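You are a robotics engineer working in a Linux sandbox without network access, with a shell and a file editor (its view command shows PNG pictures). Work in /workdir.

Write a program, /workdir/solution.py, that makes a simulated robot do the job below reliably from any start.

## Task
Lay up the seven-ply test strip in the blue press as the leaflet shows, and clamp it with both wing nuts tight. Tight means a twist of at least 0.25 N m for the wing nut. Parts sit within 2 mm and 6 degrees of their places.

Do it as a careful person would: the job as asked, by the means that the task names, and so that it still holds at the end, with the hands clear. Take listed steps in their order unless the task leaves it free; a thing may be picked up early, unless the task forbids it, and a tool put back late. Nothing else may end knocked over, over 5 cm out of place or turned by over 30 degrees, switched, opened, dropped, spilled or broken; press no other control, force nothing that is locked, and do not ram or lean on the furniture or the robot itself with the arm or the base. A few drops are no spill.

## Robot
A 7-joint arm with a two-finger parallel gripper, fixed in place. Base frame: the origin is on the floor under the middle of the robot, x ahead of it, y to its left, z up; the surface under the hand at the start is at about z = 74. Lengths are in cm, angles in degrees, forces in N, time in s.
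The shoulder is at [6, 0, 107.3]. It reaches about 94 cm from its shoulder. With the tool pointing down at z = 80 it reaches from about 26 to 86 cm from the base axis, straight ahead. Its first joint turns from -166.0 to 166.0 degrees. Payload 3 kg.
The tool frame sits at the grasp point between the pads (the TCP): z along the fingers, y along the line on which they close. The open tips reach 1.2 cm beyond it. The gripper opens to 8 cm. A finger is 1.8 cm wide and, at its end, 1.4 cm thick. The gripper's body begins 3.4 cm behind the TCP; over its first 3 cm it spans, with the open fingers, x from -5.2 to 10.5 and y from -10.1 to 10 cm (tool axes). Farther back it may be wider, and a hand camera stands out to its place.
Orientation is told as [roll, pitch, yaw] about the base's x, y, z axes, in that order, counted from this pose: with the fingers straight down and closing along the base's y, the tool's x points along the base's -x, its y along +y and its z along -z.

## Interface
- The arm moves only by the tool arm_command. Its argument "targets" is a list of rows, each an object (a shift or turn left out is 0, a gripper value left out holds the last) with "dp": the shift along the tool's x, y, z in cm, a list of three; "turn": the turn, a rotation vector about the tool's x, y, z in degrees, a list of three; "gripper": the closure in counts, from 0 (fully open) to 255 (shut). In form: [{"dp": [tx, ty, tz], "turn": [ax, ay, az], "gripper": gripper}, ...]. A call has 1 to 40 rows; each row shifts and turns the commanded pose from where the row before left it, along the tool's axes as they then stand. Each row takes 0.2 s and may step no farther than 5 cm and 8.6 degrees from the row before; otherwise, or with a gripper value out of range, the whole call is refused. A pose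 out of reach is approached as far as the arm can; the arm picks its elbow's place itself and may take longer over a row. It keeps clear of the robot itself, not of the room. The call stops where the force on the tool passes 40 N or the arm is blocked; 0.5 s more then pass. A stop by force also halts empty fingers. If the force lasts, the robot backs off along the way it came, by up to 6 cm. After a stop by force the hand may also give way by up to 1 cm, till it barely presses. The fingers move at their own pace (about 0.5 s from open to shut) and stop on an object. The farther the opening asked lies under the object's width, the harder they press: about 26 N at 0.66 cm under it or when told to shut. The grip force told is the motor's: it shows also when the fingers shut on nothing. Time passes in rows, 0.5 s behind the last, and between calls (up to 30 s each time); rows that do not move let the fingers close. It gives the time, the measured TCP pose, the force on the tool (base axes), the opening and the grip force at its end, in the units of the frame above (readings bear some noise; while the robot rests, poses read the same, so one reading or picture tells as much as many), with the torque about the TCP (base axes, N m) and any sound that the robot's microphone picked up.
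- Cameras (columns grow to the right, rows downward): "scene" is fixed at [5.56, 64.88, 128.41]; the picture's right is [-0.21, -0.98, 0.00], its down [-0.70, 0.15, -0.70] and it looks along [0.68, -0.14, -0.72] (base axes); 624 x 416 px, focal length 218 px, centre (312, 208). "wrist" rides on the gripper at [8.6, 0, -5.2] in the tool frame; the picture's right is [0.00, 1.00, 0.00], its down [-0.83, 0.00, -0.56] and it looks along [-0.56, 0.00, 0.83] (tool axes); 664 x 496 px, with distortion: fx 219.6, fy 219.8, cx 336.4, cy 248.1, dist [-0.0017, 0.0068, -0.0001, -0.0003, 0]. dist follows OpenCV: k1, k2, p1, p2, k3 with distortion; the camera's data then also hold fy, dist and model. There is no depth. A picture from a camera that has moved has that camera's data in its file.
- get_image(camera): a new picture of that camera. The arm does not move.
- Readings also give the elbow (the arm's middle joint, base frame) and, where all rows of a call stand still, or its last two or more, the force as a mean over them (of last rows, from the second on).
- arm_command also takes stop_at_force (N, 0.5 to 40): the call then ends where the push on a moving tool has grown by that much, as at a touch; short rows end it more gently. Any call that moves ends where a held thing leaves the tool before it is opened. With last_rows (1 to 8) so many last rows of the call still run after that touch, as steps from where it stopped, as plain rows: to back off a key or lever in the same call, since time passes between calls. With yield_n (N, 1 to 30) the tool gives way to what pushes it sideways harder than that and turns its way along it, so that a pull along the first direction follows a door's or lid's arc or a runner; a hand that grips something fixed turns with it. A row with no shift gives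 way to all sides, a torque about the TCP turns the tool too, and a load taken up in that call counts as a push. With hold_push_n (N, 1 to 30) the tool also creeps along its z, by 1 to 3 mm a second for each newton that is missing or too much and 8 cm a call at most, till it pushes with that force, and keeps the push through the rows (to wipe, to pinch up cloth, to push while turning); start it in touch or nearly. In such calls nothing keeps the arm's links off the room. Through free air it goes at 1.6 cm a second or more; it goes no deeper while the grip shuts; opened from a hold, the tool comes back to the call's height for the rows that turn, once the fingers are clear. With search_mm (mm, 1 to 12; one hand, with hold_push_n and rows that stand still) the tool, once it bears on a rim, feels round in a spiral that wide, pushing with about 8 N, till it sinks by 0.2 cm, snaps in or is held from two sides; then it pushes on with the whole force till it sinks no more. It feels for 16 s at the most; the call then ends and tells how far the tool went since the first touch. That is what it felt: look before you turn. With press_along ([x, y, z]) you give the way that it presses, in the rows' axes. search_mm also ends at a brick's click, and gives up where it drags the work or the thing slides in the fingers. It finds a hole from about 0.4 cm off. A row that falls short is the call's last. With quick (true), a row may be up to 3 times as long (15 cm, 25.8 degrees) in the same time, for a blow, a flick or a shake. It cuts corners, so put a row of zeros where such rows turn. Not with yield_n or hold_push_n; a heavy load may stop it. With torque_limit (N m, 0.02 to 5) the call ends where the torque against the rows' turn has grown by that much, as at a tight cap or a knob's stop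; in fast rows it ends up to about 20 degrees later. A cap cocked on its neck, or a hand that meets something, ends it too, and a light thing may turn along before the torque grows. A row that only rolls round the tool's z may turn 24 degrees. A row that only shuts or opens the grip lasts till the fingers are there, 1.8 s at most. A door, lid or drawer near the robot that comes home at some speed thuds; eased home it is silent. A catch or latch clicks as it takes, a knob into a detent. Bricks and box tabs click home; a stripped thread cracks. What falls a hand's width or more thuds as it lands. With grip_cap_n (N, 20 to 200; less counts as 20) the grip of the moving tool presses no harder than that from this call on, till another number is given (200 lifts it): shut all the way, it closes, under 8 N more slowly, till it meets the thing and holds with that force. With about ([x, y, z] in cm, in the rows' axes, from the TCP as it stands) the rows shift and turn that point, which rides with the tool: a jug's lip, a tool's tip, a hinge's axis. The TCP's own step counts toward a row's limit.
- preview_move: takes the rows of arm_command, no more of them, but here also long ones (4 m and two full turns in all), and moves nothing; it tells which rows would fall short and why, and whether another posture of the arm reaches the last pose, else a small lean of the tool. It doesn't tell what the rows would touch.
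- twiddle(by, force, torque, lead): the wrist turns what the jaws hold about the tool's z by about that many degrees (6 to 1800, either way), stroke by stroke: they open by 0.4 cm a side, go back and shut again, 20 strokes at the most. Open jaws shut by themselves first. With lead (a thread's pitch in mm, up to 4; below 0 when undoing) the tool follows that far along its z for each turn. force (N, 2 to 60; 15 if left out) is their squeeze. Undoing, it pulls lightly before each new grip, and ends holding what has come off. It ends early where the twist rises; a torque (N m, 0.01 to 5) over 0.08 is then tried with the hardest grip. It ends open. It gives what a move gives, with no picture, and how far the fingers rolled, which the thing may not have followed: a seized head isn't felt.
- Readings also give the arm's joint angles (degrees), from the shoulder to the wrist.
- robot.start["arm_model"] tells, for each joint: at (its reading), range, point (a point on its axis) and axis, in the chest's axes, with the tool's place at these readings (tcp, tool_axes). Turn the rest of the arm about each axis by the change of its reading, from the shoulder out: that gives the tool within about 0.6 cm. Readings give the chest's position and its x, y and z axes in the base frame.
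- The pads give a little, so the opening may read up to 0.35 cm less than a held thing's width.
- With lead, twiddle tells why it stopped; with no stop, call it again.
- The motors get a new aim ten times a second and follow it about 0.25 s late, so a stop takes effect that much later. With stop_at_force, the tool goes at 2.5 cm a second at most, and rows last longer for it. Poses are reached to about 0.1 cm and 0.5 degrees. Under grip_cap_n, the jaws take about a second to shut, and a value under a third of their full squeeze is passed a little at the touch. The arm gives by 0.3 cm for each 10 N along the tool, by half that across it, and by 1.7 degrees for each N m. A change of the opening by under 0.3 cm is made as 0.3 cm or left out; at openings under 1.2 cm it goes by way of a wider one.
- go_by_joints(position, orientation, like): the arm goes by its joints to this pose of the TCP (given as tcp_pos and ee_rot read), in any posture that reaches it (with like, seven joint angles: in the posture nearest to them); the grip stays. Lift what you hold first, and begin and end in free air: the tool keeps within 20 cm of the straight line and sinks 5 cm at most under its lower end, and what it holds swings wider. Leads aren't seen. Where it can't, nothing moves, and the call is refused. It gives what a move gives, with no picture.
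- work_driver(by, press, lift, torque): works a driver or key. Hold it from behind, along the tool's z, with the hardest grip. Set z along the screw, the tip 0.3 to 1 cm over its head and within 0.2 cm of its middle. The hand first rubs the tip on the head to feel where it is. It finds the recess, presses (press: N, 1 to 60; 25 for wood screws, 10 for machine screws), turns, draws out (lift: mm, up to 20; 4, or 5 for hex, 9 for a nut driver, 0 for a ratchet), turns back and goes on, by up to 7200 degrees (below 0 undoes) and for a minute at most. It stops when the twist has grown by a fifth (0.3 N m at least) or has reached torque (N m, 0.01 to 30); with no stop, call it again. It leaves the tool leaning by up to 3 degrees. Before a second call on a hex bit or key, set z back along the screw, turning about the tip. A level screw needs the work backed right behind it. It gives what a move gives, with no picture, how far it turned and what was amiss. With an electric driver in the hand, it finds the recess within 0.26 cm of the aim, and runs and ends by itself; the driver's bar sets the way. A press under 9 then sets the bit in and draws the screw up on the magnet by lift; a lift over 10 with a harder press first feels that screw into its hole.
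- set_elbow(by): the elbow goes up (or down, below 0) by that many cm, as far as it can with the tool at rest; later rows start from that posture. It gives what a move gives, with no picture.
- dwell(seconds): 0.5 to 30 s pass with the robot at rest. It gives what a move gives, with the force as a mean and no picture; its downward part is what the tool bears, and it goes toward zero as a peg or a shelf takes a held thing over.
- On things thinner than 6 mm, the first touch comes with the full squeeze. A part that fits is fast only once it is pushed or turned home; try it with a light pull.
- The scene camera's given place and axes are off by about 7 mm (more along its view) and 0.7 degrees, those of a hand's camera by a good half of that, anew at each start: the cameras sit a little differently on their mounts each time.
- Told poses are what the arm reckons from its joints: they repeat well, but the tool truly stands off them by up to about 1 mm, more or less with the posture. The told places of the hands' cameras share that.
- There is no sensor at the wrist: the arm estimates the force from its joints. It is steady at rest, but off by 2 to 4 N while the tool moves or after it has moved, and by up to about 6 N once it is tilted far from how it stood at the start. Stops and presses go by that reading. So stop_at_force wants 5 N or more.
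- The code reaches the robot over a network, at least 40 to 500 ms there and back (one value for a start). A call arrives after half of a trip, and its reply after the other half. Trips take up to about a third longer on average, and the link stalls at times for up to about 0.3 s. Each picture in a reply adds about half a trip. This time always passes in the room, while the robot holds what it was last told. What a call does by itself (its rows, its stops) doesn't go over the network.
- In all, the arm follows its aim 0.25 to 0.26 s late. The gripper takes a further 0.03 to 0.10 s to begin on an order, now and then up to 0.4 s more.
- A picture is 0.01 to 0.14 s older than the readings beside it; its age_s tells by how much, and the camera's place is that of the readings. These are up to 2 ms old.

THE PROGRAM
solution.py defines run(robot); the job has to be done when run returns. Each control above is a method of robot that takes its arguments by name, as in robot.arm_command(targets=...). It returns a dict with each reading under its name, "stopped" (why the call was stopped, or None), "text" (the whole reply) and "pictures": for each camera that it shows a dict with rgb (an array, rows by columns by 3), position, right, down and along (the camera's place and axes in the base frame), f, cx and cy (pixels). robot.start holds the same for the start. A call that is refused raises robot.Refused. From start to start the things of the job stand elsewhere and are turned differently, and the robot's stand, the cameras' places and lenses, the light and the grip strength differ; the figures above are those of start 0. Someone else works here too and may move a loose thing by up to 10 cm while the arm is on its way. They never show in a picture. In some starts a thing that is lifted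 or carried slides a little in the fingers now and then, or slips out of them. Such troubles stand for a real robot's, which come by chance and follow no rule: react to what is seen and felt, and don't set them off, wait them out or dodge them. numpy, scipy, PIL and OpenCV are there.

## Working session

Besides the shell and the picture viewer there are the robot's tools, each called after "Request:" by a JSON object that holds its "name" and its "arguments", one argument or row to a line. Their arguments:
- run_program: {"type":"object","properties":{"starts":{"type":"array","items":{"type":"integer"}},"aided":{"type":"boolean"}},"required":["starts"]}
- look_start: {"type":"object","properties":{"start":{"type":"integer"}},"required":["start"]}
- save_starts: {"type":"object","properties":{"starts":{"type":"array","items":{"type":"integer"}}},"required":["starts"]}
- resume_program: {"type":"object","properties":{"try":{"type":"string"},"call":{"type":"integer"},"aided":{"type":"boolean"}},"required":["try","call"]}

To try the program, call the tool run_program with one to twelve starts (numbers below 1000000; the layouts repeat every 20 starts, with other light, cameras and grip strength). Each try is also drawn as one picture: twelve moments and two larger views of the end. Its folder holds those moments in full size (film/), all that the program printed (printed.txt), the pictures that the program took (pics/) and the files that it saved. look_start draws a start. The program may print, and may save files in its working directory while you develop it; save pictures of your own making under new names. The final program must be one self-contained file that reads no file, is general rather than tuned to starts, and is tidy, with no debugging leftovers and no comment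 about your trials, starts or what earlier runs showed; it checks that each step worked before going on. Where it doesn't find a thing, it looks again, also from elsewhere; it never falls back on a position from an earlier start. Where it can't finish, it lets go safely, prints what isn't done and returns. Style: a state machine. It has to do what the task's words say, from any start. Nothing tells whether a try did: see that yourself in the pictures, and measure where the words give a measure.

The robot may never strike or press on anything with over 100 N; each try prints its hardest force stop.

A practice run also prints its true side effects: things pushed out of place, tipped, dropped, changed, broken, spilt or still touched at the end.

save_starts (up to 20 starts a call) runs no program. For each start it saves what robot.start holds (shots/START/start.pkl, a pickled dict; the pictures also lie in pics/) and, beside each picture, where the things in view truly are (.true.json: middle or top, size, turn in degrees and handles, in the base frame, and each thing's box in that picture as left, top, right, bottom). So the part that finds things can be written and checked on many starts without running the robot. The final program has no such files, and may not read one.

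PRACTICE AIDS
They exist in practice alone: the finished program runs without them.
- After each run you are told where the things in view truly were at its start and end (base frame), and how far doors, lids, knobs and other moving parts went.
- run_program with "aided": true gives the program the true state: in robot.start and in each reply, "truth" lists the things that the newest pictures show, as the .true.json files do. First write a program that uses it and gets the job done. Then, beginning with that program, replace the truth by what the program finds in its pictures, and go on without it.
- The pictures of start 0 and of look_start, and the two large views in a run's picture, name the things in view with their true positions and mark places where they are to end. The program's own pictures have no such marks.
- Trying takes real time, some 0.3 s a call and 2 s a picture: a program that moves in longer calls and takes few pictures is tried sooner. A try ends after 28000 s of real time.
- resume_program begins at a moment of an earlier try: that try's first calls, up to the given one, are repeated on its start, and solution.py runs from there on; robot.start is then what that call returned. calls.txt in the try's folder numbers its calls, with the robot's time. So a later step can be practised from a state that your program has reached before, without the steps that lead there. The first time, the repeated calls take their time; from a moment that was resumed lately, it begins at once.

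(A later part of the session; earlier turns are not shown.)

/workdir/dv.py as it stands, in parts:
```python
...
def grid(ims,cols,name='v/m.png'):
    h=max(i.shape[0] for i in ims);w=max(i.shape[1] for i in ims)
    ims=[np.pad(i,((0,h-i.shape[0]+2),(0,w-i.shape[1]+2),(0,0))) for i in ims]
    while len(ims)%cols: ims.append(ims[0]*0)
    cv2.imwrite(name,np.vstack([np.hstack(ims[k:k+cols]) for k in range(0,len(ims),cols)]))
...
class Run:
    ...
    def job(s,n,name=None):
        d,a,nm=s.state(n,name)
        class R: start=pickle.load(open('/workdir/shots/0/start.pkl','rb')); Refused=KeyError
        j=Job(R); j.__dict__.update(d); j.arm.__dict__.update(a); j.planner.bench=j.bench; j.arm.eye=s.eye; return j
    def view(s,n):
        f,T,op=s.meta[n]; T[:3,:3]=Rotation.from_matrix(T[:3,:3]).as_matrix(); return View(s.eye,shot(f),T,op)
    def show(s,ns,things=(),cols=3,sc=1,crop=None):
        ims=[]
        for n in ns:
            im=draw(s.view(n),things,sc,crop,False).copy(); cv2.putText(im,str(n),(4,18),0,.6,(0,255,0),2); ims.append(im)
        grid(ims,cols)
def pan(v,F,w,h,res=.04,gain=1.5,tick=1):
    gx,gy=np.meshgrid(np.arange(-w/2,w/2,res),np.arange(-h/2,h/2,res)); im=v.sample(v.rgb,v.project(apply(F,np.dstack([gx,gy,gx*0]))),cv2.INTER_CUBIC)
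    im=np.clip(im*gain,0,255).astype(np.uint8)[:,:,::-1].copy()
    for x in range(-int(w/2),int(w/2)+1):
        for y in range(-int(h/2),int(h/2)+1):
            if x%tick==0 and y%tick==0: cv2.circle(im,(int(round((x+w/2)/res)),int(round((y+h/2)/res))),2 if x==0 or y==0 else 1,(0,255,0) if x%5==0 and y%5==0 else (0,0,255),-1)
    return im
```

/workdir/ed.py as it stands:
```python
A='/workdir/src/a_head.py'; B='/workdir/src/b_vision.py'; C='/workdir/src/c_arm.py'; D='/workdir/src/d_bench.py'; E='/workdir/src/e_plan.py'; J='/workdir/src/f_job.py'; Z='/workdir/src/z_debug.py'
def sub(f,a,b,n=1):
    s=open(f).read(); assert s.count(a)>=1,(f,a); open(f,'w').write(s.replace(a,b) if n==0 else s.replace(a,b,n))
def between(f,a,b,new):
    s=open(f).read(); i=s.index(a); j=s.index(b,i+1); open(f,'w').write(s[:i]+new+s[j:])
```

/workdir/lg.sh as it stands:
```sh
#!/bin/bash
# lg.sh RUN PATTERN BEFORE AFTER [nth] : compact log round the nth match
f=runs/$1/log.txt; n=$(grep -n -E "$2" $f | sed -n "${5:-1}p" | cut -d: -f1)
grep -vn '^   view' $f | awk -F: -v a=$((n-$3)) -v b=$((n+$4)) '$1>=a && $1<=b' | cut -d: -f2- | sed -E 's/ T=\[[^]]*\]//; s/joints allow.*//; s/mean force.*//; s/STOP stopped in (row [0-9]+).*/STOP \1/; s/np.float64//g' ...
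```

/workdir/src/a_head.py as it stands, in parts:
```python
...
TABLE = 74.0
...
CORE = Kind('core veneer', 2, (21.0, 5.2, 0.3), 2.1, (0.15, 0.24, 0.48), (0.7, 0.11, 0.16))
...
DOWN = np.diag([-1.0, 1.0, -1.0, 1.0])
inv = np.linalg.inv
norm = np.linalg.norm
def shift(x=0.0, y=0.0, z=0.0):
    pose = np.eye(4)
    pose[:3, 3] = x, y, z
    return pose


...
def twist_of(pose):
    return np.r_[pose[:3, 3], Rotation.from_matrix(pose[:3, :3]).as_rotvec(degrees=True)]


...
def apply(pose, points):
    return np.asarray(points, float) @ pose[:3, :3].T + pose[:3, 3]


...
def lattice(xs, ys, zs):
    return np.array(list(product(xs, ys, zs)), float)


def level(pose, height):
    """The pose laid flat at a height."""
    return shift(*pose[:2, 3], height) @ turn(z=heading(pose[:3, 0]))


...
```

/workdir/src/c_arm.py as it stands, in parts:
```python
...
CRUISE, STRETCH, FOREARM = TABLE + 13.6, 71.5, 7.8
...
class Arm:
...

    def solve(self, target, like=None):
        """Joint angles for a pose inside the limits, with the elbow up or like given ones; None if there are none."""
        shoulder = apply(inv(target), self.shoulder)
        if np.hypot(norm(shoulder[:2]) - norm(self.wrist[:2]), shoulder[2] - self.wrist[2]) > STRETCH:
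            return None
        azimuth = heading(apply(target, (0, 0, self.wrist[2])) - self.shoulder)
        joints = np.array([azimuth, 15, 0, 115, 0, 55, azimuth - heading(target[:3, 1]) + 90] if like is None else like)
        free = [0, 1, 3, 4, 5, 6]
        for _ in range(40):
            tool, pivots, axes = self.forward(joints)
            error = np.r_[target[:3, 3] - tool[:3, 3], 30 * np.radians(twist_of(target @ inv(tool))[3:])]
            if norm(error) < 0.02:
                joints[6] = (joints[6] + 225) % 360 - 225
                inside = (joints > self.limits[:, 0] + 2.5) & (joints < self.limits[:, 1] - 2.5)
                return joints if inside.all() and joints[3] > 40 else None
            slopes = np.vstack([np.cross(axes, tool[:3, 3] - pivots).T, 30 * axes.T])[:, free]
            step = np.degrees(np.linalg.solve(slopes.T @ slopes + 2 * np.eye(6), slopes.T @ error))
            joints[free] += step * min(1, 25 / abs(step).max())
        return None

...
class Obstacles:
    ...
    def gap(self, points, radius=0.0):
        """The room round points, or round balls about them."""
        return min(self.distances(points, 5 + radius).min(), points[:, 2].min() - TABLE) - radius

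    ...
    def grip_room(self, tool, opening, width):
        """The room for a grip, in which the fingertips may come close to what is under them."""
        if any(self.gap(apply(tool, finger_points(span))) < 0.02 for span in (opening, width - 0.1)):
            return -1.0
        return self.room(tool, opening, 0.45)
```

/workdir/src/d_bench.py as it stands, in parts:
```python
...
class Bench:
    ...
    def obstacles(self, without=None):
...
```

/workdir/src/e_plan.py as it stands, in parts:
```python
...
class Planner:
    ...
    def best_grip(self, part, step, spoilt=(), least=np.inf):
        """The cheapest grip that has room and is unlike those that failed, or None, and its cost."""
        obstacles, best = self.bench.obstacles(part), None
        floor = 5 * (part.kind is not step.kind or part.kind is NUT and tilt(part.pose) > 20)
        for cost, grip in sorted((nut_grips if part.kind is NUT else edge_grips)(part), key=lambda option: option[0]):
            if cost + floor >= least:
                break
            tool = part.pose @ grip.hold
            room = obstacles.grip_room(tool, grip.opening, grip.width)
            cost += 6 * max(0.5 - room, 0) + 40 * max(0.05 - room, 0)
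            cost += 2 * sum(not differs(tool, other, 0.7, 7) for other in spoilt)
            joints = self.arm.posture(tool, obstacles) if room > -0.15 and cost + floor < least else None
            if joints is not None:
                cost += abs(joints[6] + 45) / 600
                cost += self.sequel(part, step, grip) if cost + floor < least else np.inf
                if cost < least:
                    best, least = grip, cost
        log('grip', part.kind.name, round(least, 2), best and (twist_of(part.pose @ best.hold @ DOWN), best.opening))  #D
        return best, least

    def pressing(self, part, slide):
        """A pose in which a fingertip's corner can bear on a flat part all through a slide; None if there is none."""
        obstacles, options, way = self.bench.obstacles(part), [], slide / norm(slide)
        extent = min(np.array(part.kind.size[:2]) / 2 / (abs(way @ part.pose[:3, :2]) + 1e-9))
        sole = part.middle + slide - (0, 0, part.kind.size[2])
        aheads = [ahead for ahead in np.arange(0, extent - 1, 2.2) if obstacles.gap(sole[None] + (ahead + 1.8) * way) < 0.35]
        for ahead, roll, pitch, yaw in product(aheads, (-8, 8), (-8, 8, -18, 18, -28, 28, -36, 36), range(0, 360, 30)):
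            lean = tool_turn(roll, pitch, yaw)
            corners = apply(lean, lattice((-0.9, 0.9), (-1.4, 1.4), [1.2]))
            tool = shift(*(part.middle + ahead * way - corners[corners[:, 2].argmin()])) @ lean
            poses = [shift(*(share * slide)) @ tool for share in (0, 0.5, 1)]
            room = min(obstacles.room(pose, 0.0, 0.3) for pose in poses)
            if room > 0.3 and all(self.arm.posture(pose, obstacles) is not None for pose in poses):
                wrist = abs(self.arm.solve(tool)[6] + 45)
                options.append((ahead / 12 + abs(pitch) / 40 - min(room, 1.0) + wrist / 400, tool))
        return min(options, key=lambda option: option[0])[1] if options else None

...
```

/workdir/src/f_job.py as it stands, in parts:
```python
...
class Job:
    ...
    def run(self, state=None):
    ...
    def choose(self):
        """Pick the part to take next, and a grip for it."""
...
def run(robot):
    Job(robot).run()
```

View /workdir/runs/031_start124/pics/000_scene.png

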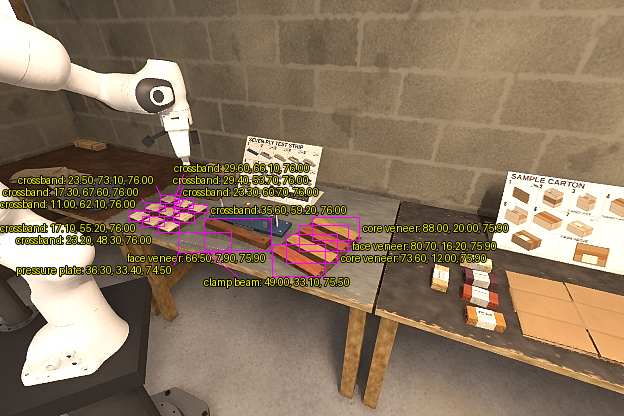

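```bash
cd /workdir && cat > t6.py <<'E'
from dv import *
import dv
r=Run('030_start124')
j=r.job(265,'choose'); b=j.bench
print('shoulder',j.arm.shoulder,'press',twist_of(b.press.pose),'leaflet',twist_of(b.leaflet.pose))
for t in b.waiting: print(t.kind.name,twist_of(t.pose))
for t in b.homes: print('home',t.kind.name,twist_of(t.pose))
r.show([259+1,261+1,263+1] if 260 in r.meta else [k for k in r.meta if 258<k<266],[t for t in b.waiting if t.kind is CORE],cols=3)
E
python t6.py; W=200 ./lg.sh 030_start124 'TROUBLE the move was stopped: stopped in row 5' 14 6 1
```

```text
shoulder [  6.     0.01 107.3 ] press [ 56.24  40.66  75.83   0.     0.   135.07] leaflet [ 75.58  60.22  87.08 -29.23 -68.54 118.83]
crossband [ 17.28  67.41  76.16   0.    -0.01 133.74]
crossband [ 23.51  72.86  76.18   0.    -0.02 128.88]
clamp beam [ 49.05  32.99  77.05  -0.12   0.02 128.94]
pressure plate [ 36.33  33.26  74.94  -0.11  -0.02 139.41]
crossband [ 29.56  65.96  76.15  -0.01   0.   129.9 ]
face veneer [ 80.66  16.12  76.11  -0.03  -0.07 118.92]
washer [29.91 81.99 75.94 -0.   -0.   -0.  ]
washer [34.31 78.26 75.94 -0.   -0.   -0.  ]
wing nut [ 59.21  55.15  74.93  64.65 -76.76 -72.86]
wing nut [69.4  45.99 74.93 85.61 29.03 29.11]
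nut board [ 37.9   75.19  74.73   0.01  -0.01 139.83]
core veneer [ 84.6   26.57  76.05   0.06  -0.16 118.7 ]
home crossband [ 35.64  59.07  76.14  -0.02  -0.01 133.  ]
home crossband [ 17.28  67.41  76.16   0.    -0.01 133.74]
home crossband [ 23.34  60.52  76.15  -0.01   0.02 131.76]
home crossband [ 17.1   55.08  76.15  -0.01  -0.   130.82]
home crossband [ 11.07  61.99  76.14   0.02   0.   128.88]
home crossband [ 29.41  53.61  76.13  -0.     0.02 131.4 ]
home crossband [ 23.51  72.86  76.18   0.    -0.02 128.88]
home face veneer [ 66.55   7.83  76.08  -0.    -0.   118.44]
home crossband [ 23.18  48.16  76.13  -0.01   0.   130.06]
home clamp beam [ 49.05  32.99  77.05  -0.12   0.02 128.94]
home pressure plate [ 36.33  33.26  74.94  -0.11  -0.02 139.41]
home crossband [ 29.56  65.96  76.15  -0.01   0.   129.9 ]
home core veneer [ 73.64  11.91  76.1    0.02  -0.04 119.91]
home face veneer [ 80.66  16.12  76.11  -0.03  -0.07 118.92]
home core veneer [ 87.94  19.84  76.1   -0.06  -0.06 118.91]
home washer [29.91 81.99 75.94 -0.   -0.   -0.  ]
home washer [34.31 78.26 75.94 -0.   -0.   -0.  ]
home nut board [ 37.9   75.19  74.73   0.01  -0.01 139.83]
== approach [8 laid] after call 280 t=560 cpu=500
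   #281 go_ t=596 p=[81.4, 32.34, 87.64] r=[-11.9, 0.2, 118.7] F=[0.8, 0.2, 0.1] w=7.99 g=0  
   #282 arm t=597 p=[81.4, 32.34, 87.63] r=[-11.9, 0.2, 118.7] F=[0.9, 0.3, 0.1] w=6.60 g=0  
  locate [ 84.15  27.39  76.13   0.05   0.29 118.75] 1.0 [(15, 1.0), (34, 1.0), (0, 0), (34, 1.0), (0, 0)]
   #284 arm t=598 p=[81.48, 32.29, 79.77] r=[-11.9, 0.2, 118.7] F=[0.7, -1.5, -0.8] w=6.60 g=0  
  locate [ 84.12  27.45  76.05  -0.06   0.25 118.75] 1.0 [(30, 1.0), (61, 1.0), (0, 0), (66, 1.0), (0, 0)]
== grasp [8 laid] after call 285 t=598 cpu=500
   #286 arm t=601 p=[81.41, 32.38, 76.18] r=[-11.9, 0.2, 118.7] F=[0.5, 0.7, -0.1] w=6.60 g=0  
   #287 arm t=602 p=[81.4, 32.38, 76.18] r=[-11.9, 0.2, 118.7] F=[0.6, 0.5, -0.2] w=5.02 g=28  
   #288 arm t=604 p=[81.43, 32.42, 85.36] r=[-12.1, 0.2, 118.7] F=[-0.1, -1.2, 0.8] w=0.00 g=17 STOP row 5
  TROUBLE the move was stopped: stopped in row 5: the held thing left the tool; the commanded pose is now the measured one
== recover [8 laid] after call 288 t=604 cpu=501
   #289 dwe t=605 p=[81.43, 32.42, 85.34] r=[-12.0, 0.2, 118.7] F=[-0.2, -0.7, -0.2] w=0.00 g=17  
   #290 arm t=606 p=[81.41, 32.4, 87.58] r=[-12.0, 0.2, 118.7] F=[-1.2, -1.4, -0.6] w=0.00 g=17  
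== search [8 laid] after call 290 t=606 cpu=501
   #291 arm t=607 p=[81.41, 32.4, 87.57] r=[-12.0, 0.2, 118.7] F=[-1.1, -1.2, -0.7] w=7.99 g=0  
   #292 go_ t=608 p=[77.7, 30.85, 92.0] r=[-9.9, -1.8, 103.6] F=[-0.1, 0.8, -0.6] w=7.99 g=0  
```

```bash
cd /workdir && cat > t6.py <<'E'
from dv import *
r=Run('030_start124')
j=r.job(265,'choose'); b=j.bench
h=[t for t in b.homes if t.kind is CORE][1]
ks=[k for k in r.meta if 258<k<266]; print(ks)
F=level(h.pose,TABLE+1.8)@shift(0,6,0)
grid([pan(r.view(k),F,30,26,.05,1.3) for k in ks[:2]],2)
E
python t6.py
```

```text
[261, 263, 265]
```

View /workdir/v/m.png

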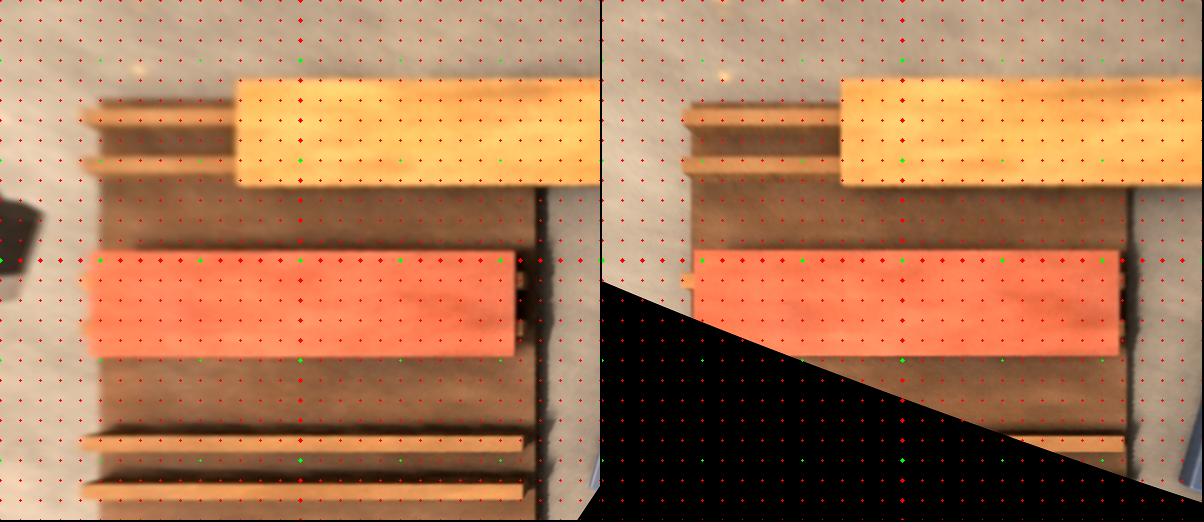

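```bash
cd /workdir && cat > p.py <<'E'
from ed import *
sub(E,"""        sole = part.middle + slide - (0, 0, part.kind.size[2])
        aheads = [ahead for ahead in np.arange(0, extent - 1, 2.2) if obstacles.gap(sole[None] + (ahead + 1.8) * way) < 0.35]
""","""        under = apply(shift(*slide) @ part.pose, lattice((-1.8, 1.8), (-0.4, 0.4), [-part.kind.size[2] - 0.35]))
        aheads = [ahead for ahead in np.arange(0, extent - 1, 2.2)
                  if all(obstacles.gap(point[None] + ahead * way) < 0 for point in under)]
""")
E
python p.py; cat > t5.py <<'E'
from dv import *
import time,dv,sys
dv.log=lambda *a:0
nm=sys.argv[1]
r=Run(nm)
for n in [s[0] for s in r.S if s[1]=='drag'][:int(sys.argv[2])]:
    j=r.job(n,'choose')
    for k in range(4):
        t=time.time(); st=j.choose().__name__; print(nm,n,st, j.part.kind.name, j.part.middle, j.slide, round(time.time()-t), j.grip and twist_of(j.grip.hold@DOWN),flush=True)
        if st!='drag': break
        j.part.pose=shift(*(.85*j.slide))@j.part.pose; j.setbacks+=1
E
nproc; (python t5.py 030_start124 2 & python t5.py 029_start116 1 & python t5.py 029_start109 1 & wait)
```

```text
2
029_start116 232 drag core veneer [ 77.5  -51.07  76.12] [0.87 4.42 0.  ] 163 None
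030_start124 250 drag core veneer [87.94 19.84 76.1 ] [-4.11  7.44 -0.  ] 178 None
029_start109 346 drag pressure plate [57.59 40.02 74.95] [ 5.41 -6.55 -0.01] 190 None
029_start109 346 approach pressure plate [62.19 34.45 74.95] None 5 [ -2.8    0.     0.86 -37.42   0.   176.07]
030_start124 250 approach core veneer [84.45 26.16 76.1 ] None 18 [   7.6    -0.      0.18  -12.51   -9.38 -178.9 ]
030_start124 265 drag core veneer [84.6  26.57 76.05] [-1.05 -0.58 -0.  ] 42 [  5.6    0.     0.23 -11.98   7.97   0.84]
030_start124 265 approach core veneer [83.7  26.08 76.04] None 2 [ 5.6   0.    0.07 -6.    0.    0.  ]
029_start116 232 drag core veneer [ 78.24 -47.32  76.12] [-1.18  0.23 -0.  ] 119 [  9.2    0.     0.23 -11.98   7.97   0.84]
029_start116 232 approach core veneer [ 77.24 -47.12  76.12] None 5 [ 9.2   0.    0.27 -5.96 15.99  0.84]
```

```bash
cd /workdir && cat > p.py <<'E'
from ed import *
sub(C,'''    def solve(self, target, like=None):
        """Joint angles for a pose inside the limits, with the elbow up or like given ones; None if there are none."""
        shoulder = apply(inv(target), self.shoulder)
        if np.hypot(norm(shoulder[:2]) - norm(self.wrist[:2]), shoulder[2] - self.wrist[2]) > STRETCH:
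            return None
''','''    def too_far(self, target):
        shoulder = apply(inv(target), self.shoulder)
        return np.hypot(norm(shoulder[:2]) - norm(self.wrist[:2]), shoulder[2] - self.wrist[2]) > STRETCH

    def solve(self, target, like=None):
        """Joint angles for a pose inside the limits, with the elbow up or like given ones; None if there are none."""
        if self.too_far(target):
            return None
''')
sub(E,'''            tool = part.pose @ grip.hold
            room = obstacles.grip_room(tool, grip.opening, grip.width)
''','''            tool = part.pose @ grip.hold
            if self.arm.too_far(tool):
                continue
            room = obstacles.grip_room(tool, grip.opening, grip.width)
''')
E
python p.py; python - <<'E'
from dv import *
import dv,cProfile,pstats
dv.log=lambda *a:0
r=Run('030_start124'); j=r.job(250,'choose')
cProfile.run('j.choose()','/tmp/pr'); pstats.Stats('/tmp/pr').sort_stats('cumtime').print_stats(14)
print(j.slide)
E
awk 'length>120 && !/#D$/ {print FILENAME": "FNR": "length}' src/[a-y]_*.py
```

```text
Fri Dec 25 03:03:58 2026    /tmp/pr

         8837933 function calls (8827521 primitive calls) in 41.779 seconds

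   Ordered by: cumulative time
   List reduced from 169 to 14 due to restriction <14>

   ncalls  tottime  percall  cumtime  percall filename:lineno(function)
        1    0.000    0.000   41.779   41.779 {built-in method builtins.exec}
        1    0.000    0.000   41.779   41.779 <string>:1(<module>)
        1    0.000    0.000   41.779   41.779 /workdir/src/f_job.py:249(choose)
        1    0.002    0.002   40.407   40.407 /workdir/src/e_plan.py:194(sliding)
       13    0.710    0.055   21.323    1.640 /workdir/src/e_plan.py:154(best_grip)
        3    0.148    0.049   20.410    6.803 /workdir/src/e_plan.py:176(pressing)
     2462    1.423    0.001   18.063    0.007 /workdir/src/c_arm.py:51(solve)
     1446    0.021    0.000   17.762    0.012 /workdir/src/c_arm.py:85(posture)
     1083    0.004    0.000   14.024    0.013 {built-in method builtins.all}
     2398    0.013    0.000   14.014    0.006 /workdir/src/e_plan.py:189(<genexpr>)
   167233    2.066    0.000   11.589    0.000 /workdir/src/a_head.py:53(turn)
    21836    0.176    0.000    9.864    0.000 {built-in method builtins.sorted}
    93613    2.100    0.000    9.665    0.000 /workdir/src/e_plan.py:28(edge_grips)
     9237    2.993    0.000    8.696    0.001 /workdir/src/c_arm.py:36(forward)


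[-4.11  7.44 -0.  ]
src/b_vision.py: 124: 122
src/b_vision.py: 367: 123
src/e_plan.py: 47: 121
src/e_plan.py: 65: 125
src/e_plan.py: 195: 121
src/f_job.py: 124: 126
src/f_job.py: 444: 122
src/f_job.py: 601: 132
```

```bash
cd /workdir && cat src/b_vision.py
```

```text
# ---------------------------------------------------------------- seeing

ON_BENCH = np.array([1.0, 1.0, 0.03, 0.1, 0.1, 5.0])
ANYHOW = np.array([1.0, 1.0, 0.4, 3.0, 2.0, 5.0])
FALLEN = np.array([2.0, 2.0, 2.0, 20.0, 12.0, 12.0])
IN_HAND = np.array([0.4, 0.06, 0.2, 0.4, 3.0, 0.5])
MOUNT = np.array([0.25, 0.25, 0.25, 0.3, 0.3, 0.3])


def finger_corners(opening, side):
    """The pad and the shank of one finger, in the tool frame."""
    pad = [(x, y, z) for x in (-0.9, 0.9) for y, z in ((0, 1.2), (1.4, 1.2), (0, -0.9), (1.6, -0.9))]
    shank = [(x, y, z) for x in (-1.05, 1.05) for y, z in ((0.1, -0.7), (1.6, -0.7), (0.3, -3.5), (3.0, -3.5))]
    return [(np.array(part) + (0, opening / 2, 0)) * (1, side, 1) for part in (pad, shank)]


class Eye:
    """What is learnt about the wrist camera: its true seat on the mount and its colour cast."""

    def __init__(self):
        self.seat = np.eye(4)
        self.grey = np.array([np.log(105), 0.05, 0.1])

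    def balance(self, views):
        """Take the commonest dull colour on the bench as grey."""
        spots = np.vstack([circle(180) * radius + (0, 0, TABLE) for radius in range(50, 86, 2)])
        tints = np.vstack([view.sample(view.logs, view.project(spots))[view.sees(spots)] for view in views])
        grey = self.grey
        for width in (2, 1.5, 1, 1, 1):
            weights = np.exp(-0.5 * (((tints - grey) / (0.25, 0.04, 0.05) / width) ** 2).sum(1))
            grey = weights @ tints / weights.sum()
        self.grey[1:] = grey[1:]

    def likeness(self, logs, kind, tint=None):
        tint = self.grey + kind.tint if tint is None else tint
        distance = ((logs - tint.astype(np.float32)) / np.float32(kind.spread)) ** 2
        return 1 / (1 + distance.sum(-1) ** 3)


class View:
    """One picture of the wrist camera, with the hand's own outline masked out."""

    def __init__(self, eye, shot, tool, opening):
        self.eye, self.tool = eye, tool
        self.lens = shot['f'], shot.get('fy', shot['f']), shot['cx'] - 0.5, shot['cy'] - 0.5
        self.distortion = shot.get('dist', np.zeros(5))
        self.told = shift(*shot['position'])
        axes = np.array([shot['right'], shot['down'], shot['along']], float).T
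        self.told[:3, :3] = Rotation.from_matrix(axes).as_matrix()
        self.rgb = cv2.GaussianBlur(np.asarray(shot['rgb'], np.float32), (0, 0), 0.6)
        red, green, blue = np.moveaxis(np.log(self.rgb + 4), 2, 0)
        self.logs = np.dstack([green, red - green, green - blue])
        self.logs[self.rgb[..., 1] > 245, 1:] = eye.grey[1:]
        hidden = np.zeros(green.shape, np.uint8)
        hidden[int(0.86 * len(hidden)):] = 1
        for part in finger_corners(opening, 1) + finger_corners(opening, -1):
            cv2.fillConvexPoly(hidden, cv2.convexHull(self.project(apply(tool, part)).astype(np.int32)), 1)
        self.clear = 1 - cv2.dilate(hidden, np.ones((15, 15), np.uint8)).astype(np.float32)
        self.clear[:3] = self.clear[:, :3] = self.clear[:, -3:] = 0

    @property
    def pose(self):
        return self.told @ self.eye.seat

    def project(self, points):
        pose = self.pose
        local = (points - pose[:3, 3]) @ pose[:3, :3]
        x, y = np.moveaxis(local[..., :2] / np.maximum(local[..., 2:], 0.01), -1, 0)
        k1, k2, p1, p2 = self.distortion[:4]
        square = np.minimum(x * x + y * y, 5)
        gain = 1 + k1 * square + k2 * square * square
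        fx, fy, cx, cy = self.lens
        far = square >= 5
        return np.stack([cx + fx * (x * gain + ~far * 2 * p1 * x * y + p2 * (square + 2 * x * x * ~far)),
                         cy + fy * (y * gain + ~far * 2 * p2 * x * y + p1 * (square + 2 * y * y * ~far))], -1)

    @staticmethod
    def sample(image, pixels, how=cv2.INTER_LINEAR):
        grid = np.clip(pixels, -50, 2000).astype(np.float32).reshape(len(pixels), -1, 2)
        return cv2.remap(image, grid, None, how).reshape(pixels.shape[:-1] + image.shape[2:])

    def sees(self, points):
        return self.sample(self.clear, self.project(points)) > 0.99

    def tint_of(self, thing):
        """The colour that the thing's top face has in this light."""
        rim, normals, sides = outline(thing.kind)
        points = apply(thing.pose, (rim - 0.5 * normals)[sides < 4])
        points = points[self.sees(points)]
        return np.median(self.sample(self.logs, self.project(points)), 0) if len(points) > 3 else None

    def plan(self, middle, span, step, height):
        """The picture redrawn as a plan of one level: tints, visibility and each cell's place."""
        line = np.arange(-round(span / step), round(span / step) + 1) * step
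        places = np.dstack(np.meshgrid(middle[0] + line, middle[1] + line) + (np.full((len(line),) * 2, height),))
        pixels = self.project(places)
        return self.sample(self.logs, pixels), self.sample(self.clear, pixels) > 0.99, places

    def edges(self, thing, reach):
        """Search across the thing's outline: model points, image normals, offsets and sides."""
        rim, normals, sides = outline(thing.kind)
        camera = apply(inv(thing.pose), self.pose[:3, 3])
        facing = ((camera - rim) * normals).sum(1)
        wall = facing * thing.kind.size[2] * self.lens[0] / ((camera - rim) ** 2).sum(1)
        usable = (wall < 0.7) | ((wall > reach + 2.5) & (thing.kind is not PRESS))
        usable &= norm(camera - rim, axis=1) < 60
        feet = (wall >= 0.7) & (sides < 4) & thing.held
        rim = np.vstack([rim[usable], rim[feet] * (1, 1, -1) - (0, 0, thing.kind.size[2])])
        normals, sides = np.vstack([normals[usable], normals[feet]]), np.r_[sides[usable], sides[feet]]
        if not len(rim):
            return None
        pixels = self.project(apply(thing.pose, rim))
        along = self.project(apply(thing.pose, rim + 0.02 * np.cross((0, 0, 1), normals))) - pixels
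        along /= norm(along, axis=1, keepdims=True) + 1e-9
        across = along[:, ::-1] * (1, -1)
        across *= np.sign(((self.project(apply(thing.pose, rim + 0.02 * normals)) - pixels) * across).sum(1))[:, None]
        steps = np.arange(-reach - 1, reach + 1.01, 0.5)
        lines = pixels[:, None] + across[:, None] * steps[:, None]
        clear = self.sample(self.clear, lines) > 0.99
        visible = clear[:, abs(steps) <= 3].all(1)
        profile = sum(self.sample(self.rgb, lines + k * along[:, None], cv2.INTER_CUBIC) for k in (-1, 0, 1)) / 3
        slope = norm(profile[:, 2:] - profile[:, :-2], axis=2)
        before, peak, after = slope[:, :-2], slope[:, 1:-1], slope[:, 2:]
        inside = self.eye.likeness(self.sample(self.logs, lines[:, 2:-2] - 2.5 * across[:, None]), thing.kind, thing.tint)
        merit = (peak >= before) * (peak >= after) * (peak > 4) * np.sqrt(peak) * inside
        merit = merit * clear[:, 2:-2] * np.exp(-0.5 * (steps[2:-2] / reach) ** 2)
        best = np.arange(len(rim)), merit.argmax(1)
        bend = np.minimum(before[best] - 2 * peak[best] + after[best], -1e-6)
        offsets = steps[2:-2][best[1]] + np.clip(0.25 * (before[best] - after[best]) / bend, -0.5, 0.5)
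        offsets[merit[best] < 0.25] = 99
        return rim[visible], across[visible], offsets[visible], sides[visible]


def refine(things, views, freedom, reaches=(8, 6, 4, 3, 2, 2), calibrate=False):
    """Fit the things' outlines to the pictures; a score is the share of outline that is confirmed."""
    eye = views[0].eye
    starts = [thing.pose for thing in things] + [np.eye(4)]
    stiffness = np.r_[np.tile(freedom, len(things)), MOUNT] ** -2.0
    for reach in reaches:
        slopes, offsets, owners = [np.zeros((0, len(stiffness)))], [[]], [np.zeros((0, 2))]
        for view, (k, thing) in product(views, enumerate(things)):
            found = view.edges(thing, reach)
            if found is None or not len(found[0]):
                continue
            rim, across, offset, sides = found
            points = apply(thing.pose, rim)
            pull = np.stack([((view.project(points + step) - view.project(points)) * across).sum(1) * 100
                             for step in np.eye(3) / 100], 1)
            slope = np.zeros((len(rim), len(stiffness)))
            own = pull @ thing.pose[:3, :3]
            slope[:, 6 * k:6 * k + 6] = np.c_[own, np.radians(np.cross(rim, own))]
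            if calibrate:
                own = -pull @ view.pose[:3, :3]
                slope[:, -6:] = np.c_[own, np.radians(np.cross(apply(inv(view.pose), points), own))]
            slopes.append(slope)
            offsets.append(offset)
            owners.append(np.c_[np.full(len(rim), k), sides])
        slopes, offsets, owners = np.vstack(slopes), np.concatenate(offsets), np.vstack(owners)
        poses = [thing.pose for thing in things] + [eye.seat if calibrate else np.eye(4)]
        moved = np.concatenate([twist_of(inv(start) @ pose) for start, pose in zip(starts, poses)])
        step = np.zeros(len(stiffness))
        for scale in (reach, reach / 2, reach / 3):
            weights = (offsets < 50) / (1 + ((offsets - slopes @ step) / scale) ** 2) ** 2
            step = np.linalg.solve(slopes.T @ (slopes * weights[:, None]) + np.diag(stiffness),
                                   slopes.T @ (weights * offsets) - moved * stiffness)
        for k, thing in enumerate(things):
            thing.pose = thing.pose @ pose_of(step[6 * k:6 * k + 6])
        if calibrate:
            eye.seat = eye.seat @ pose_of(step[-6:])
    confirmed = abs(offsets - slopes @ step) < 1.2
    for k, thing in enumerate(things):
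        sides = [confirmed[(owners == (k, side)).all(1)] for side in range(5)]
        shares = [side.mean() for side in sides if len(side) >= 3]
        thing.score = float(np.mean(shares)) if len(shares) >= 3 - thing.held else 0.0
        thing.weakest = min((side.mean() for side in sides[:4] if len(side) >= 8), default=thing.score)
        thing.ends = bool(sides[0].sum() + sides[2].sum() + sides[4].sum() > 5)
        thing.dbg = [(len(s), round(float(s.mean()), 2) if len(s) else 0) for s in sides]  #D


def slid(image, x, y):
    """The image read at an offset of whole cells."""
    return cv2.warpAffine(image, np.float32([[1, 0, -round(x)], [0, 1, -round(y)]]), image.shape[::-1],
                          flags=cv2.INTER_NEAREST)


def contrast(one, other):
    return np.minimum(cv2.transform(cv2.absdiff(one, other), np.float32([[3.0, 3.0, 3.0]])), 1)


def peaks(scores, least, gap):
    """The cells where the score is highest within the gap, best first."""
    rows, columns = np.nonzero((scores > least) & (scores >= cv2.dilate(scores, np.ones((gap, gap), np.uint8))))
    return sorted(zip(rows, columns), key=lambda cell: -scores[cell])[:14]


def spot_blocks(view, wanted, middle, span, least=0.33):
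    """Rough poses of rectangular things, by their colour and their four sides; wanted are (kind, top) pairs."""
    step, plane = 0.25, TABLE + 2.0
    logs, seen, places = view.plan(middle, span, step, plane)
    camera, size = view.pose[:3, 3], seen.shape
    likeness = {kind: np.where(seen, view.eye.likeness(logs, kind), np.float32(0.5)) for kind, _ in wanted}
    best = [(kind, (camera[2] - plane) / (camera[2] - TABLE - top), np.zeros(size, np.float32), np.zeros(size))
            for kind, top in wanted]
    for angle in range(0, 180, 3):
        spin = cv2.getRotationMatrix2D(((size[0] - 1) / 2,) * 2, angle, 1)
        tints = cv2.warpAffine(logs, spin, size)
        known = cv2.erode(cv2.warpAffine(seen.astype(np.uint8), spin, size), np.ones((5, 5), np.uint8)) > 0
        steps = [np.where(known, contrast(np.roll(tints, 2, axis), np.roll(tints, -1, axis)), np.float32(0.35))
                 for axis in (0, 1)]
        for kind, scale, scores, angles in best:
            length, width = np.array(kind.size[:2]) * scale / step
            box = int(length / 2 - 1) * 2 + 1, int(width / 2 - 1) * 2 + 1
            long_side, end = cv2.blur(steps[0], (box[0], 1)), cv2.blur(steps[1], (1, box[1]))
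            sides = [slid(long_side, 0, 0.5 + width / 2), slid(long_side, 0, 0.5 - width / 2),
                     slid(end, 0.5 + length / 2, 0), slid(end, 0.5 - length / 2, 0)]
            score = cv2.blur(cv2.warpAffine(likeness[kind], spin, size), box)
            score *= sum(sides) / 8 + np.minimum.reduce(sides) / 2
            score = cv2.warpAffine(score, spin, size, flags=cv2.INTER_LINEAR | cv2.WARP_INVERSE_MAP)
            angles[score > scores] = angle
            np.maximum(scores, score, out=scores)
    return [Thing(kind, shift(*(camera + (places[cell] - camera) / scale)) @ turn(z=angles[cell]), scores[cell])
            for kind, scale, scores, angles in best for cell in peaks(scores, least, 25)]


def spot_washers(view, top, middle, span):
    """Rough poses of washers: grey rings that stand out from their ground and their hole."""
    step = 0.125
    logs, seen, places = view.plan(middle, span, step, TABLE + top)

    def ring(image, radius):
        return [np.roll(image, tuple(np.round(way[:2] * radius / step).astype(int)), (0, 1)) for way in circle(12)]

    face = ring(logs, 1.0)
    mean = sum(face) / len(face)
    scores = sum(ring(view.eye.likeness(logs, WASHER) * seen, 1.0)) / len(face)
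    scores *= sum(contrast(mean, ground) for ground in ring(logs, 1.8)) / len(face)
    scores *= contrast(mean, cv2.blur(logs, (3, 3))) * (1 - sum(contrast(mean, part) for part in face) / len(face))
    return [Thing(WASHER, shift(*places[cell]), scores[cell]) for cell in peaks(scores, 0.15, 25)]


def spot_nuts(view, top, middle, span):
    """Rough places of wing nuts: patches of brass of about their size."""
    logs, seen, places = view.plan(middle, span, 0.25, TABLE + top)
    brass = view.eye.likeness(logs, NUT) * seen
    scores = cv2.GaussianBlur(brass, (0, 0), 6) - cv2.GaussianBlur(brass, (0, 0), 16)
    return [Thing(NUT, shift(*places[cell]), scores[cell]) for cell in peaks(scores, 0.07, 17)]


def spot_leaflet(views, press):
    """The leaflet on its stand, found by the long step from bench to brighter paper behind the press; else None."""
    half = LEAFLET.size[0] / 2
    foot = np.c_[np.linspace(1 - half, half - 1, 12), np.zeros((12, 2))]
    rise = apply(turn(x=-LEAFLET_SLOPE), (0, -1, 0))
    ends = np.array([(side * (half - 0.6), 0, 0) + rise * up for side in (-1, 1) for up in (2, 5, 8)])
    paper = np.vstack([foot + 0.7 * rise, ends])
    beyond = np.vstack([foot + (0, 0.7, 0), ends + np.sign(ends * (1, 0, 0)) * 1.4])
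    places = lattice(np.arange(-22, 22.1), np.arange(-36, -9, 0.5), [LEAFLET_FOOT - PRESS.top])
    maps = [np.dstack([view.logs[..., 0], view.clear, view.eye.likeness(view.logs, LEAFLET)]) for view in views]
    guesses = []
    for angle in range(-24, 25, 2):
        points = apply(press.pose, places[:, None] + apply(turn(z=angle), [paper, beyond])[:, None])
        steps = []
        for view, layers in zip(views, maps):
            light, clear, like = np.moveaxis(view.sample(layers, view.project(points).reshape(-1, len(paper), 2)), 2, 0)
            (inner, outer), seen = np.split(light, 2), np.prod(np.split(clear, 2), 0)
            steps.append(seen * like[:len(places)] * np.clip((inner - outer - 0.1) / 0.25, 0, 1))
        scores = np.max(steps, 0).mean(1)
        stand = press.pose @ shift(*places[scores.argmax()]) @ turn(z=angle) @ turn(x=-LEAFLET_SLOPE)
        guesses.append(Thing(LEAFLET, stand @ shift(y=-LEAFLET.size[1] / 2), scores.max()))
    guesses.sort(key=lambda guess: -guess.score)
    log('leaflet guesses', [(round(g.score, 2), twist_of(inv(press.pose) @ g.pose)[:2].round(1).tolist()) for g in guesses[:3]])  #D
    fits = [remeasure(guess, views, (1, 1, 1, 0.3, 1, 2), (14, 10, 8, 6, 4, 3, 2)) for guess in guesses[:4]]
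    return next((best for best in (max(fits, key=lambda fit: fit.score), guesses[0]) if best.score > 0.5), None)


class NutFit:
    """Matches the silhouette of a wing nut with the brass seen round a place."""

    def __init__(self, views, place):
        self.solids = solids(NUT)
        self.patches = []
        for view in views:
            radius = 4.3 * view.lens[0] / norm(view.pose[:3, 3] - place)
            grid = np.array(list(product(np.linspace(-radius, radius, 49), repeat=2)))
            pixels = grid[norm(grid, axis=1) < radius] + view.project(place)
            pixels = pixels[view.sample(view.clear, pixels) > 0.99]
            if len(pixels) > 700:
                brass, bleached = self.brass(view, pixels)
                self.patches.append((view, pixels[~bleached], brass[~bleached], max(radius / 24, 1.6)))

    @staticmethod
    def brass(view, pixels):
        """How like brass each pixel is, and where a highlight leaves that open."""
        logs, (_, green, blue) = view.sample(view.logs, pixels), view.sample(view.rgb, pixels).T
        _, reddish, yellowish = (logs - view.eye.grey).T
        brass = (yellowish - 2.5 * np.maximum(reddish - 0.25, 0) - 0.4 * np.maximum(3.8 - logs[:, 0], 0) - 0.3) / 0.36
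        gleam = np.where(green > 185, np.log((green + 1) / (blue + 1)) - view.eye.grey[2], 0)
        return np.clip(brass, gleam > 0.35, 1), (gleam <= 0.35) & ((gleam > 0.1) | (green > 240))

    def centre(self, place):
        """The point near the place at which the lines of sight to the brass meet."""
        stiffness, pull = 0.02 * np.eye(3), 0.02 * place
        for view, pixels, brass, _ in self.patches:
            pixel = (brass ** 2 @ pixels + view.project(place)) / (brass @ brass + 1)
            ray = view.pose[:3, :3] @ np.r_[(pixel - view.lens[2:]) / view.lens[:2], 1]
            across = np.eye(3) - np.outer(ray, ray) / (ray @ ray)
            stiffness, pull = stiffness + across, pull + across @ view.pose[:3, 3]
        return np.linalg.solve(stiffness, pull)

    def drawn(self, pose):
        for view, pixels, brass, blur in self.patches:
            outside = np.inf
            for solid in self.solids:
                hull = cv2.convexHull(view.project(apply(pose, solid)).astype(np.float32))[:, 0]
                normals = (np.roll(hull, -1, 0) - hull)[:, ::-1] * (1, -1)
                normals /= norm(normals, axis=1, keepdims=True) + 1e-9
                outside = np.minimum(outside, (normals @ pixels.T - (normals * hull).sum(1)[:, None]).max(0))
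            yield np.clip(0.5 - outside / (2 * blur), 0, 1), brass

    def misfit(self, pose):
        return np.concatenate([model - brass for model, brass in self.drawn(pose)])

    def improve(self, start, freedom, rounds=8):
        """The nut near the start that fits best; its score is the overlap of model and brass."""
        if not self.patches:
            return Thing(NUT, start)
        pose, stiffness = start, np.asarray(freedom, float) ** -2.0
        nudges = np.array([0.03, 0.03, 0.03, 1.0, 1.0, 1.0])
        for _ in range(rounds):
            misfit = self.misfit(pose)
            slopes = np.stack([self.misfit(pose @ pose_of(nudge)) - misfit for nudge in np.diag(nudges)], 1) / nudges
            step = np.linalg.solve(slopes.T @ slopes + np.diag(stiffness),
                                   -slopes.T @ misfit - stiffness * twist_of(inv(start) @ pose))
            pose = pose @ pose_of(step)
        model, brass = np.hstack(list(self.drawn(pose)))
        return Thing(NUT, pose, np.minimum(model, brass).sum() / (np.maximum(model, brass).sum() + 1e-6))


def fit_nut(views, place):
    """The pose of a wing nut near the place, which may stand, lie on its hub or lean on its wing tips."""
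    fit, rough = NutFit(views, place), []
    if not fit.patches:
        return Thing(NUT, shift(*place))
    for middle, (lying, span) in product((place, fit.centre(place)), ((0, 180), (90, 360), (119, 360))):
        starts = [shift(*middle) @ turn(z=yaw) @ turn(x=lying) @ shift(z=-1.25) for yaw in range(0, span, 20)]
        starts.sort(key=lambda start: norm(fit.misfit(start)))
        rough += [fit.improve(start, (1, 1, 1, 3, 8, 5), 4) for start in starts[:span // 180]]
    return fit.improve(max(rough, key=lambda nut: nut.score).pose, (1, 1, 1, 10, 10, 15))


def remeasure(thing, views, freedom, reaches=(8, 6, 4, 3, 2, 2)):
    """The thing as the pictures show it near its known pose."""
    if thing.kind is NUT:
        return NutFit(views, thing.middle).improve(thing.pose, freedom)
    fitted = copy(thing)
    refine([fitted], views, freedom, reaches)
    return fitted


def fit_held(part, view):
    """The pose of a part in the hand, which may have slid or pivoted between the pads."""
    if part.kind is NUT:
        slid_only, turned = (remeasure(part, [view], (0.1, 0.1, 0.1) + (angle,) * 3) for angle in (0.01, 5))
        return turned if turned.score > slid_only.score + 0.02 else slid_only
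    part.held, part.tint = True, view.tint_of(part)
    held, fits = inv(view.tool) @ part.pose, [remeasure(part, [view], IN_HAND, (4, 3, 2, 2))]
    for x, z, pitch in ((0, 0, 0), (0.7, 0, 0), (-0.7, 0, 0), (0, 0.5, 0), (0, 0, 8), (0, 0, -8), (0, 0, 18), (0, 0, -18)):
        if fits[-1].score > 0.88:
            break
        part.pose = view.tool @ shift(x, 0, z) @ turn(y=pitch) @ held
        fit = remeasure(part, [view], IN_HAND, (14, 10, 6, 4, 3, 2))
        fits += [fit] * (fit.ends or not x)
    return max(fits, key=lambda fit: fit.score + 0.06 * (fit is fits[0]))


def fit_fallen(rough, views):
    """The pose of a part that may lie at any slope."""
    pitch = 12 if rough.kind.size[0] > 10 else 24
    fits = [remeasure(Thing(rough.kind, rough.pose @ turn(*slope, 0)), views, FALLEN, (12, 9, 6, 4, 3, 2))
            for slope in ((0, 0), (28, 0), (-28, 0), (0, pitch), (0, -pitch))]
    return remeasure(max(fits, key=lambda fit: fit.score + fit.weakest), views, FALLEN)
```

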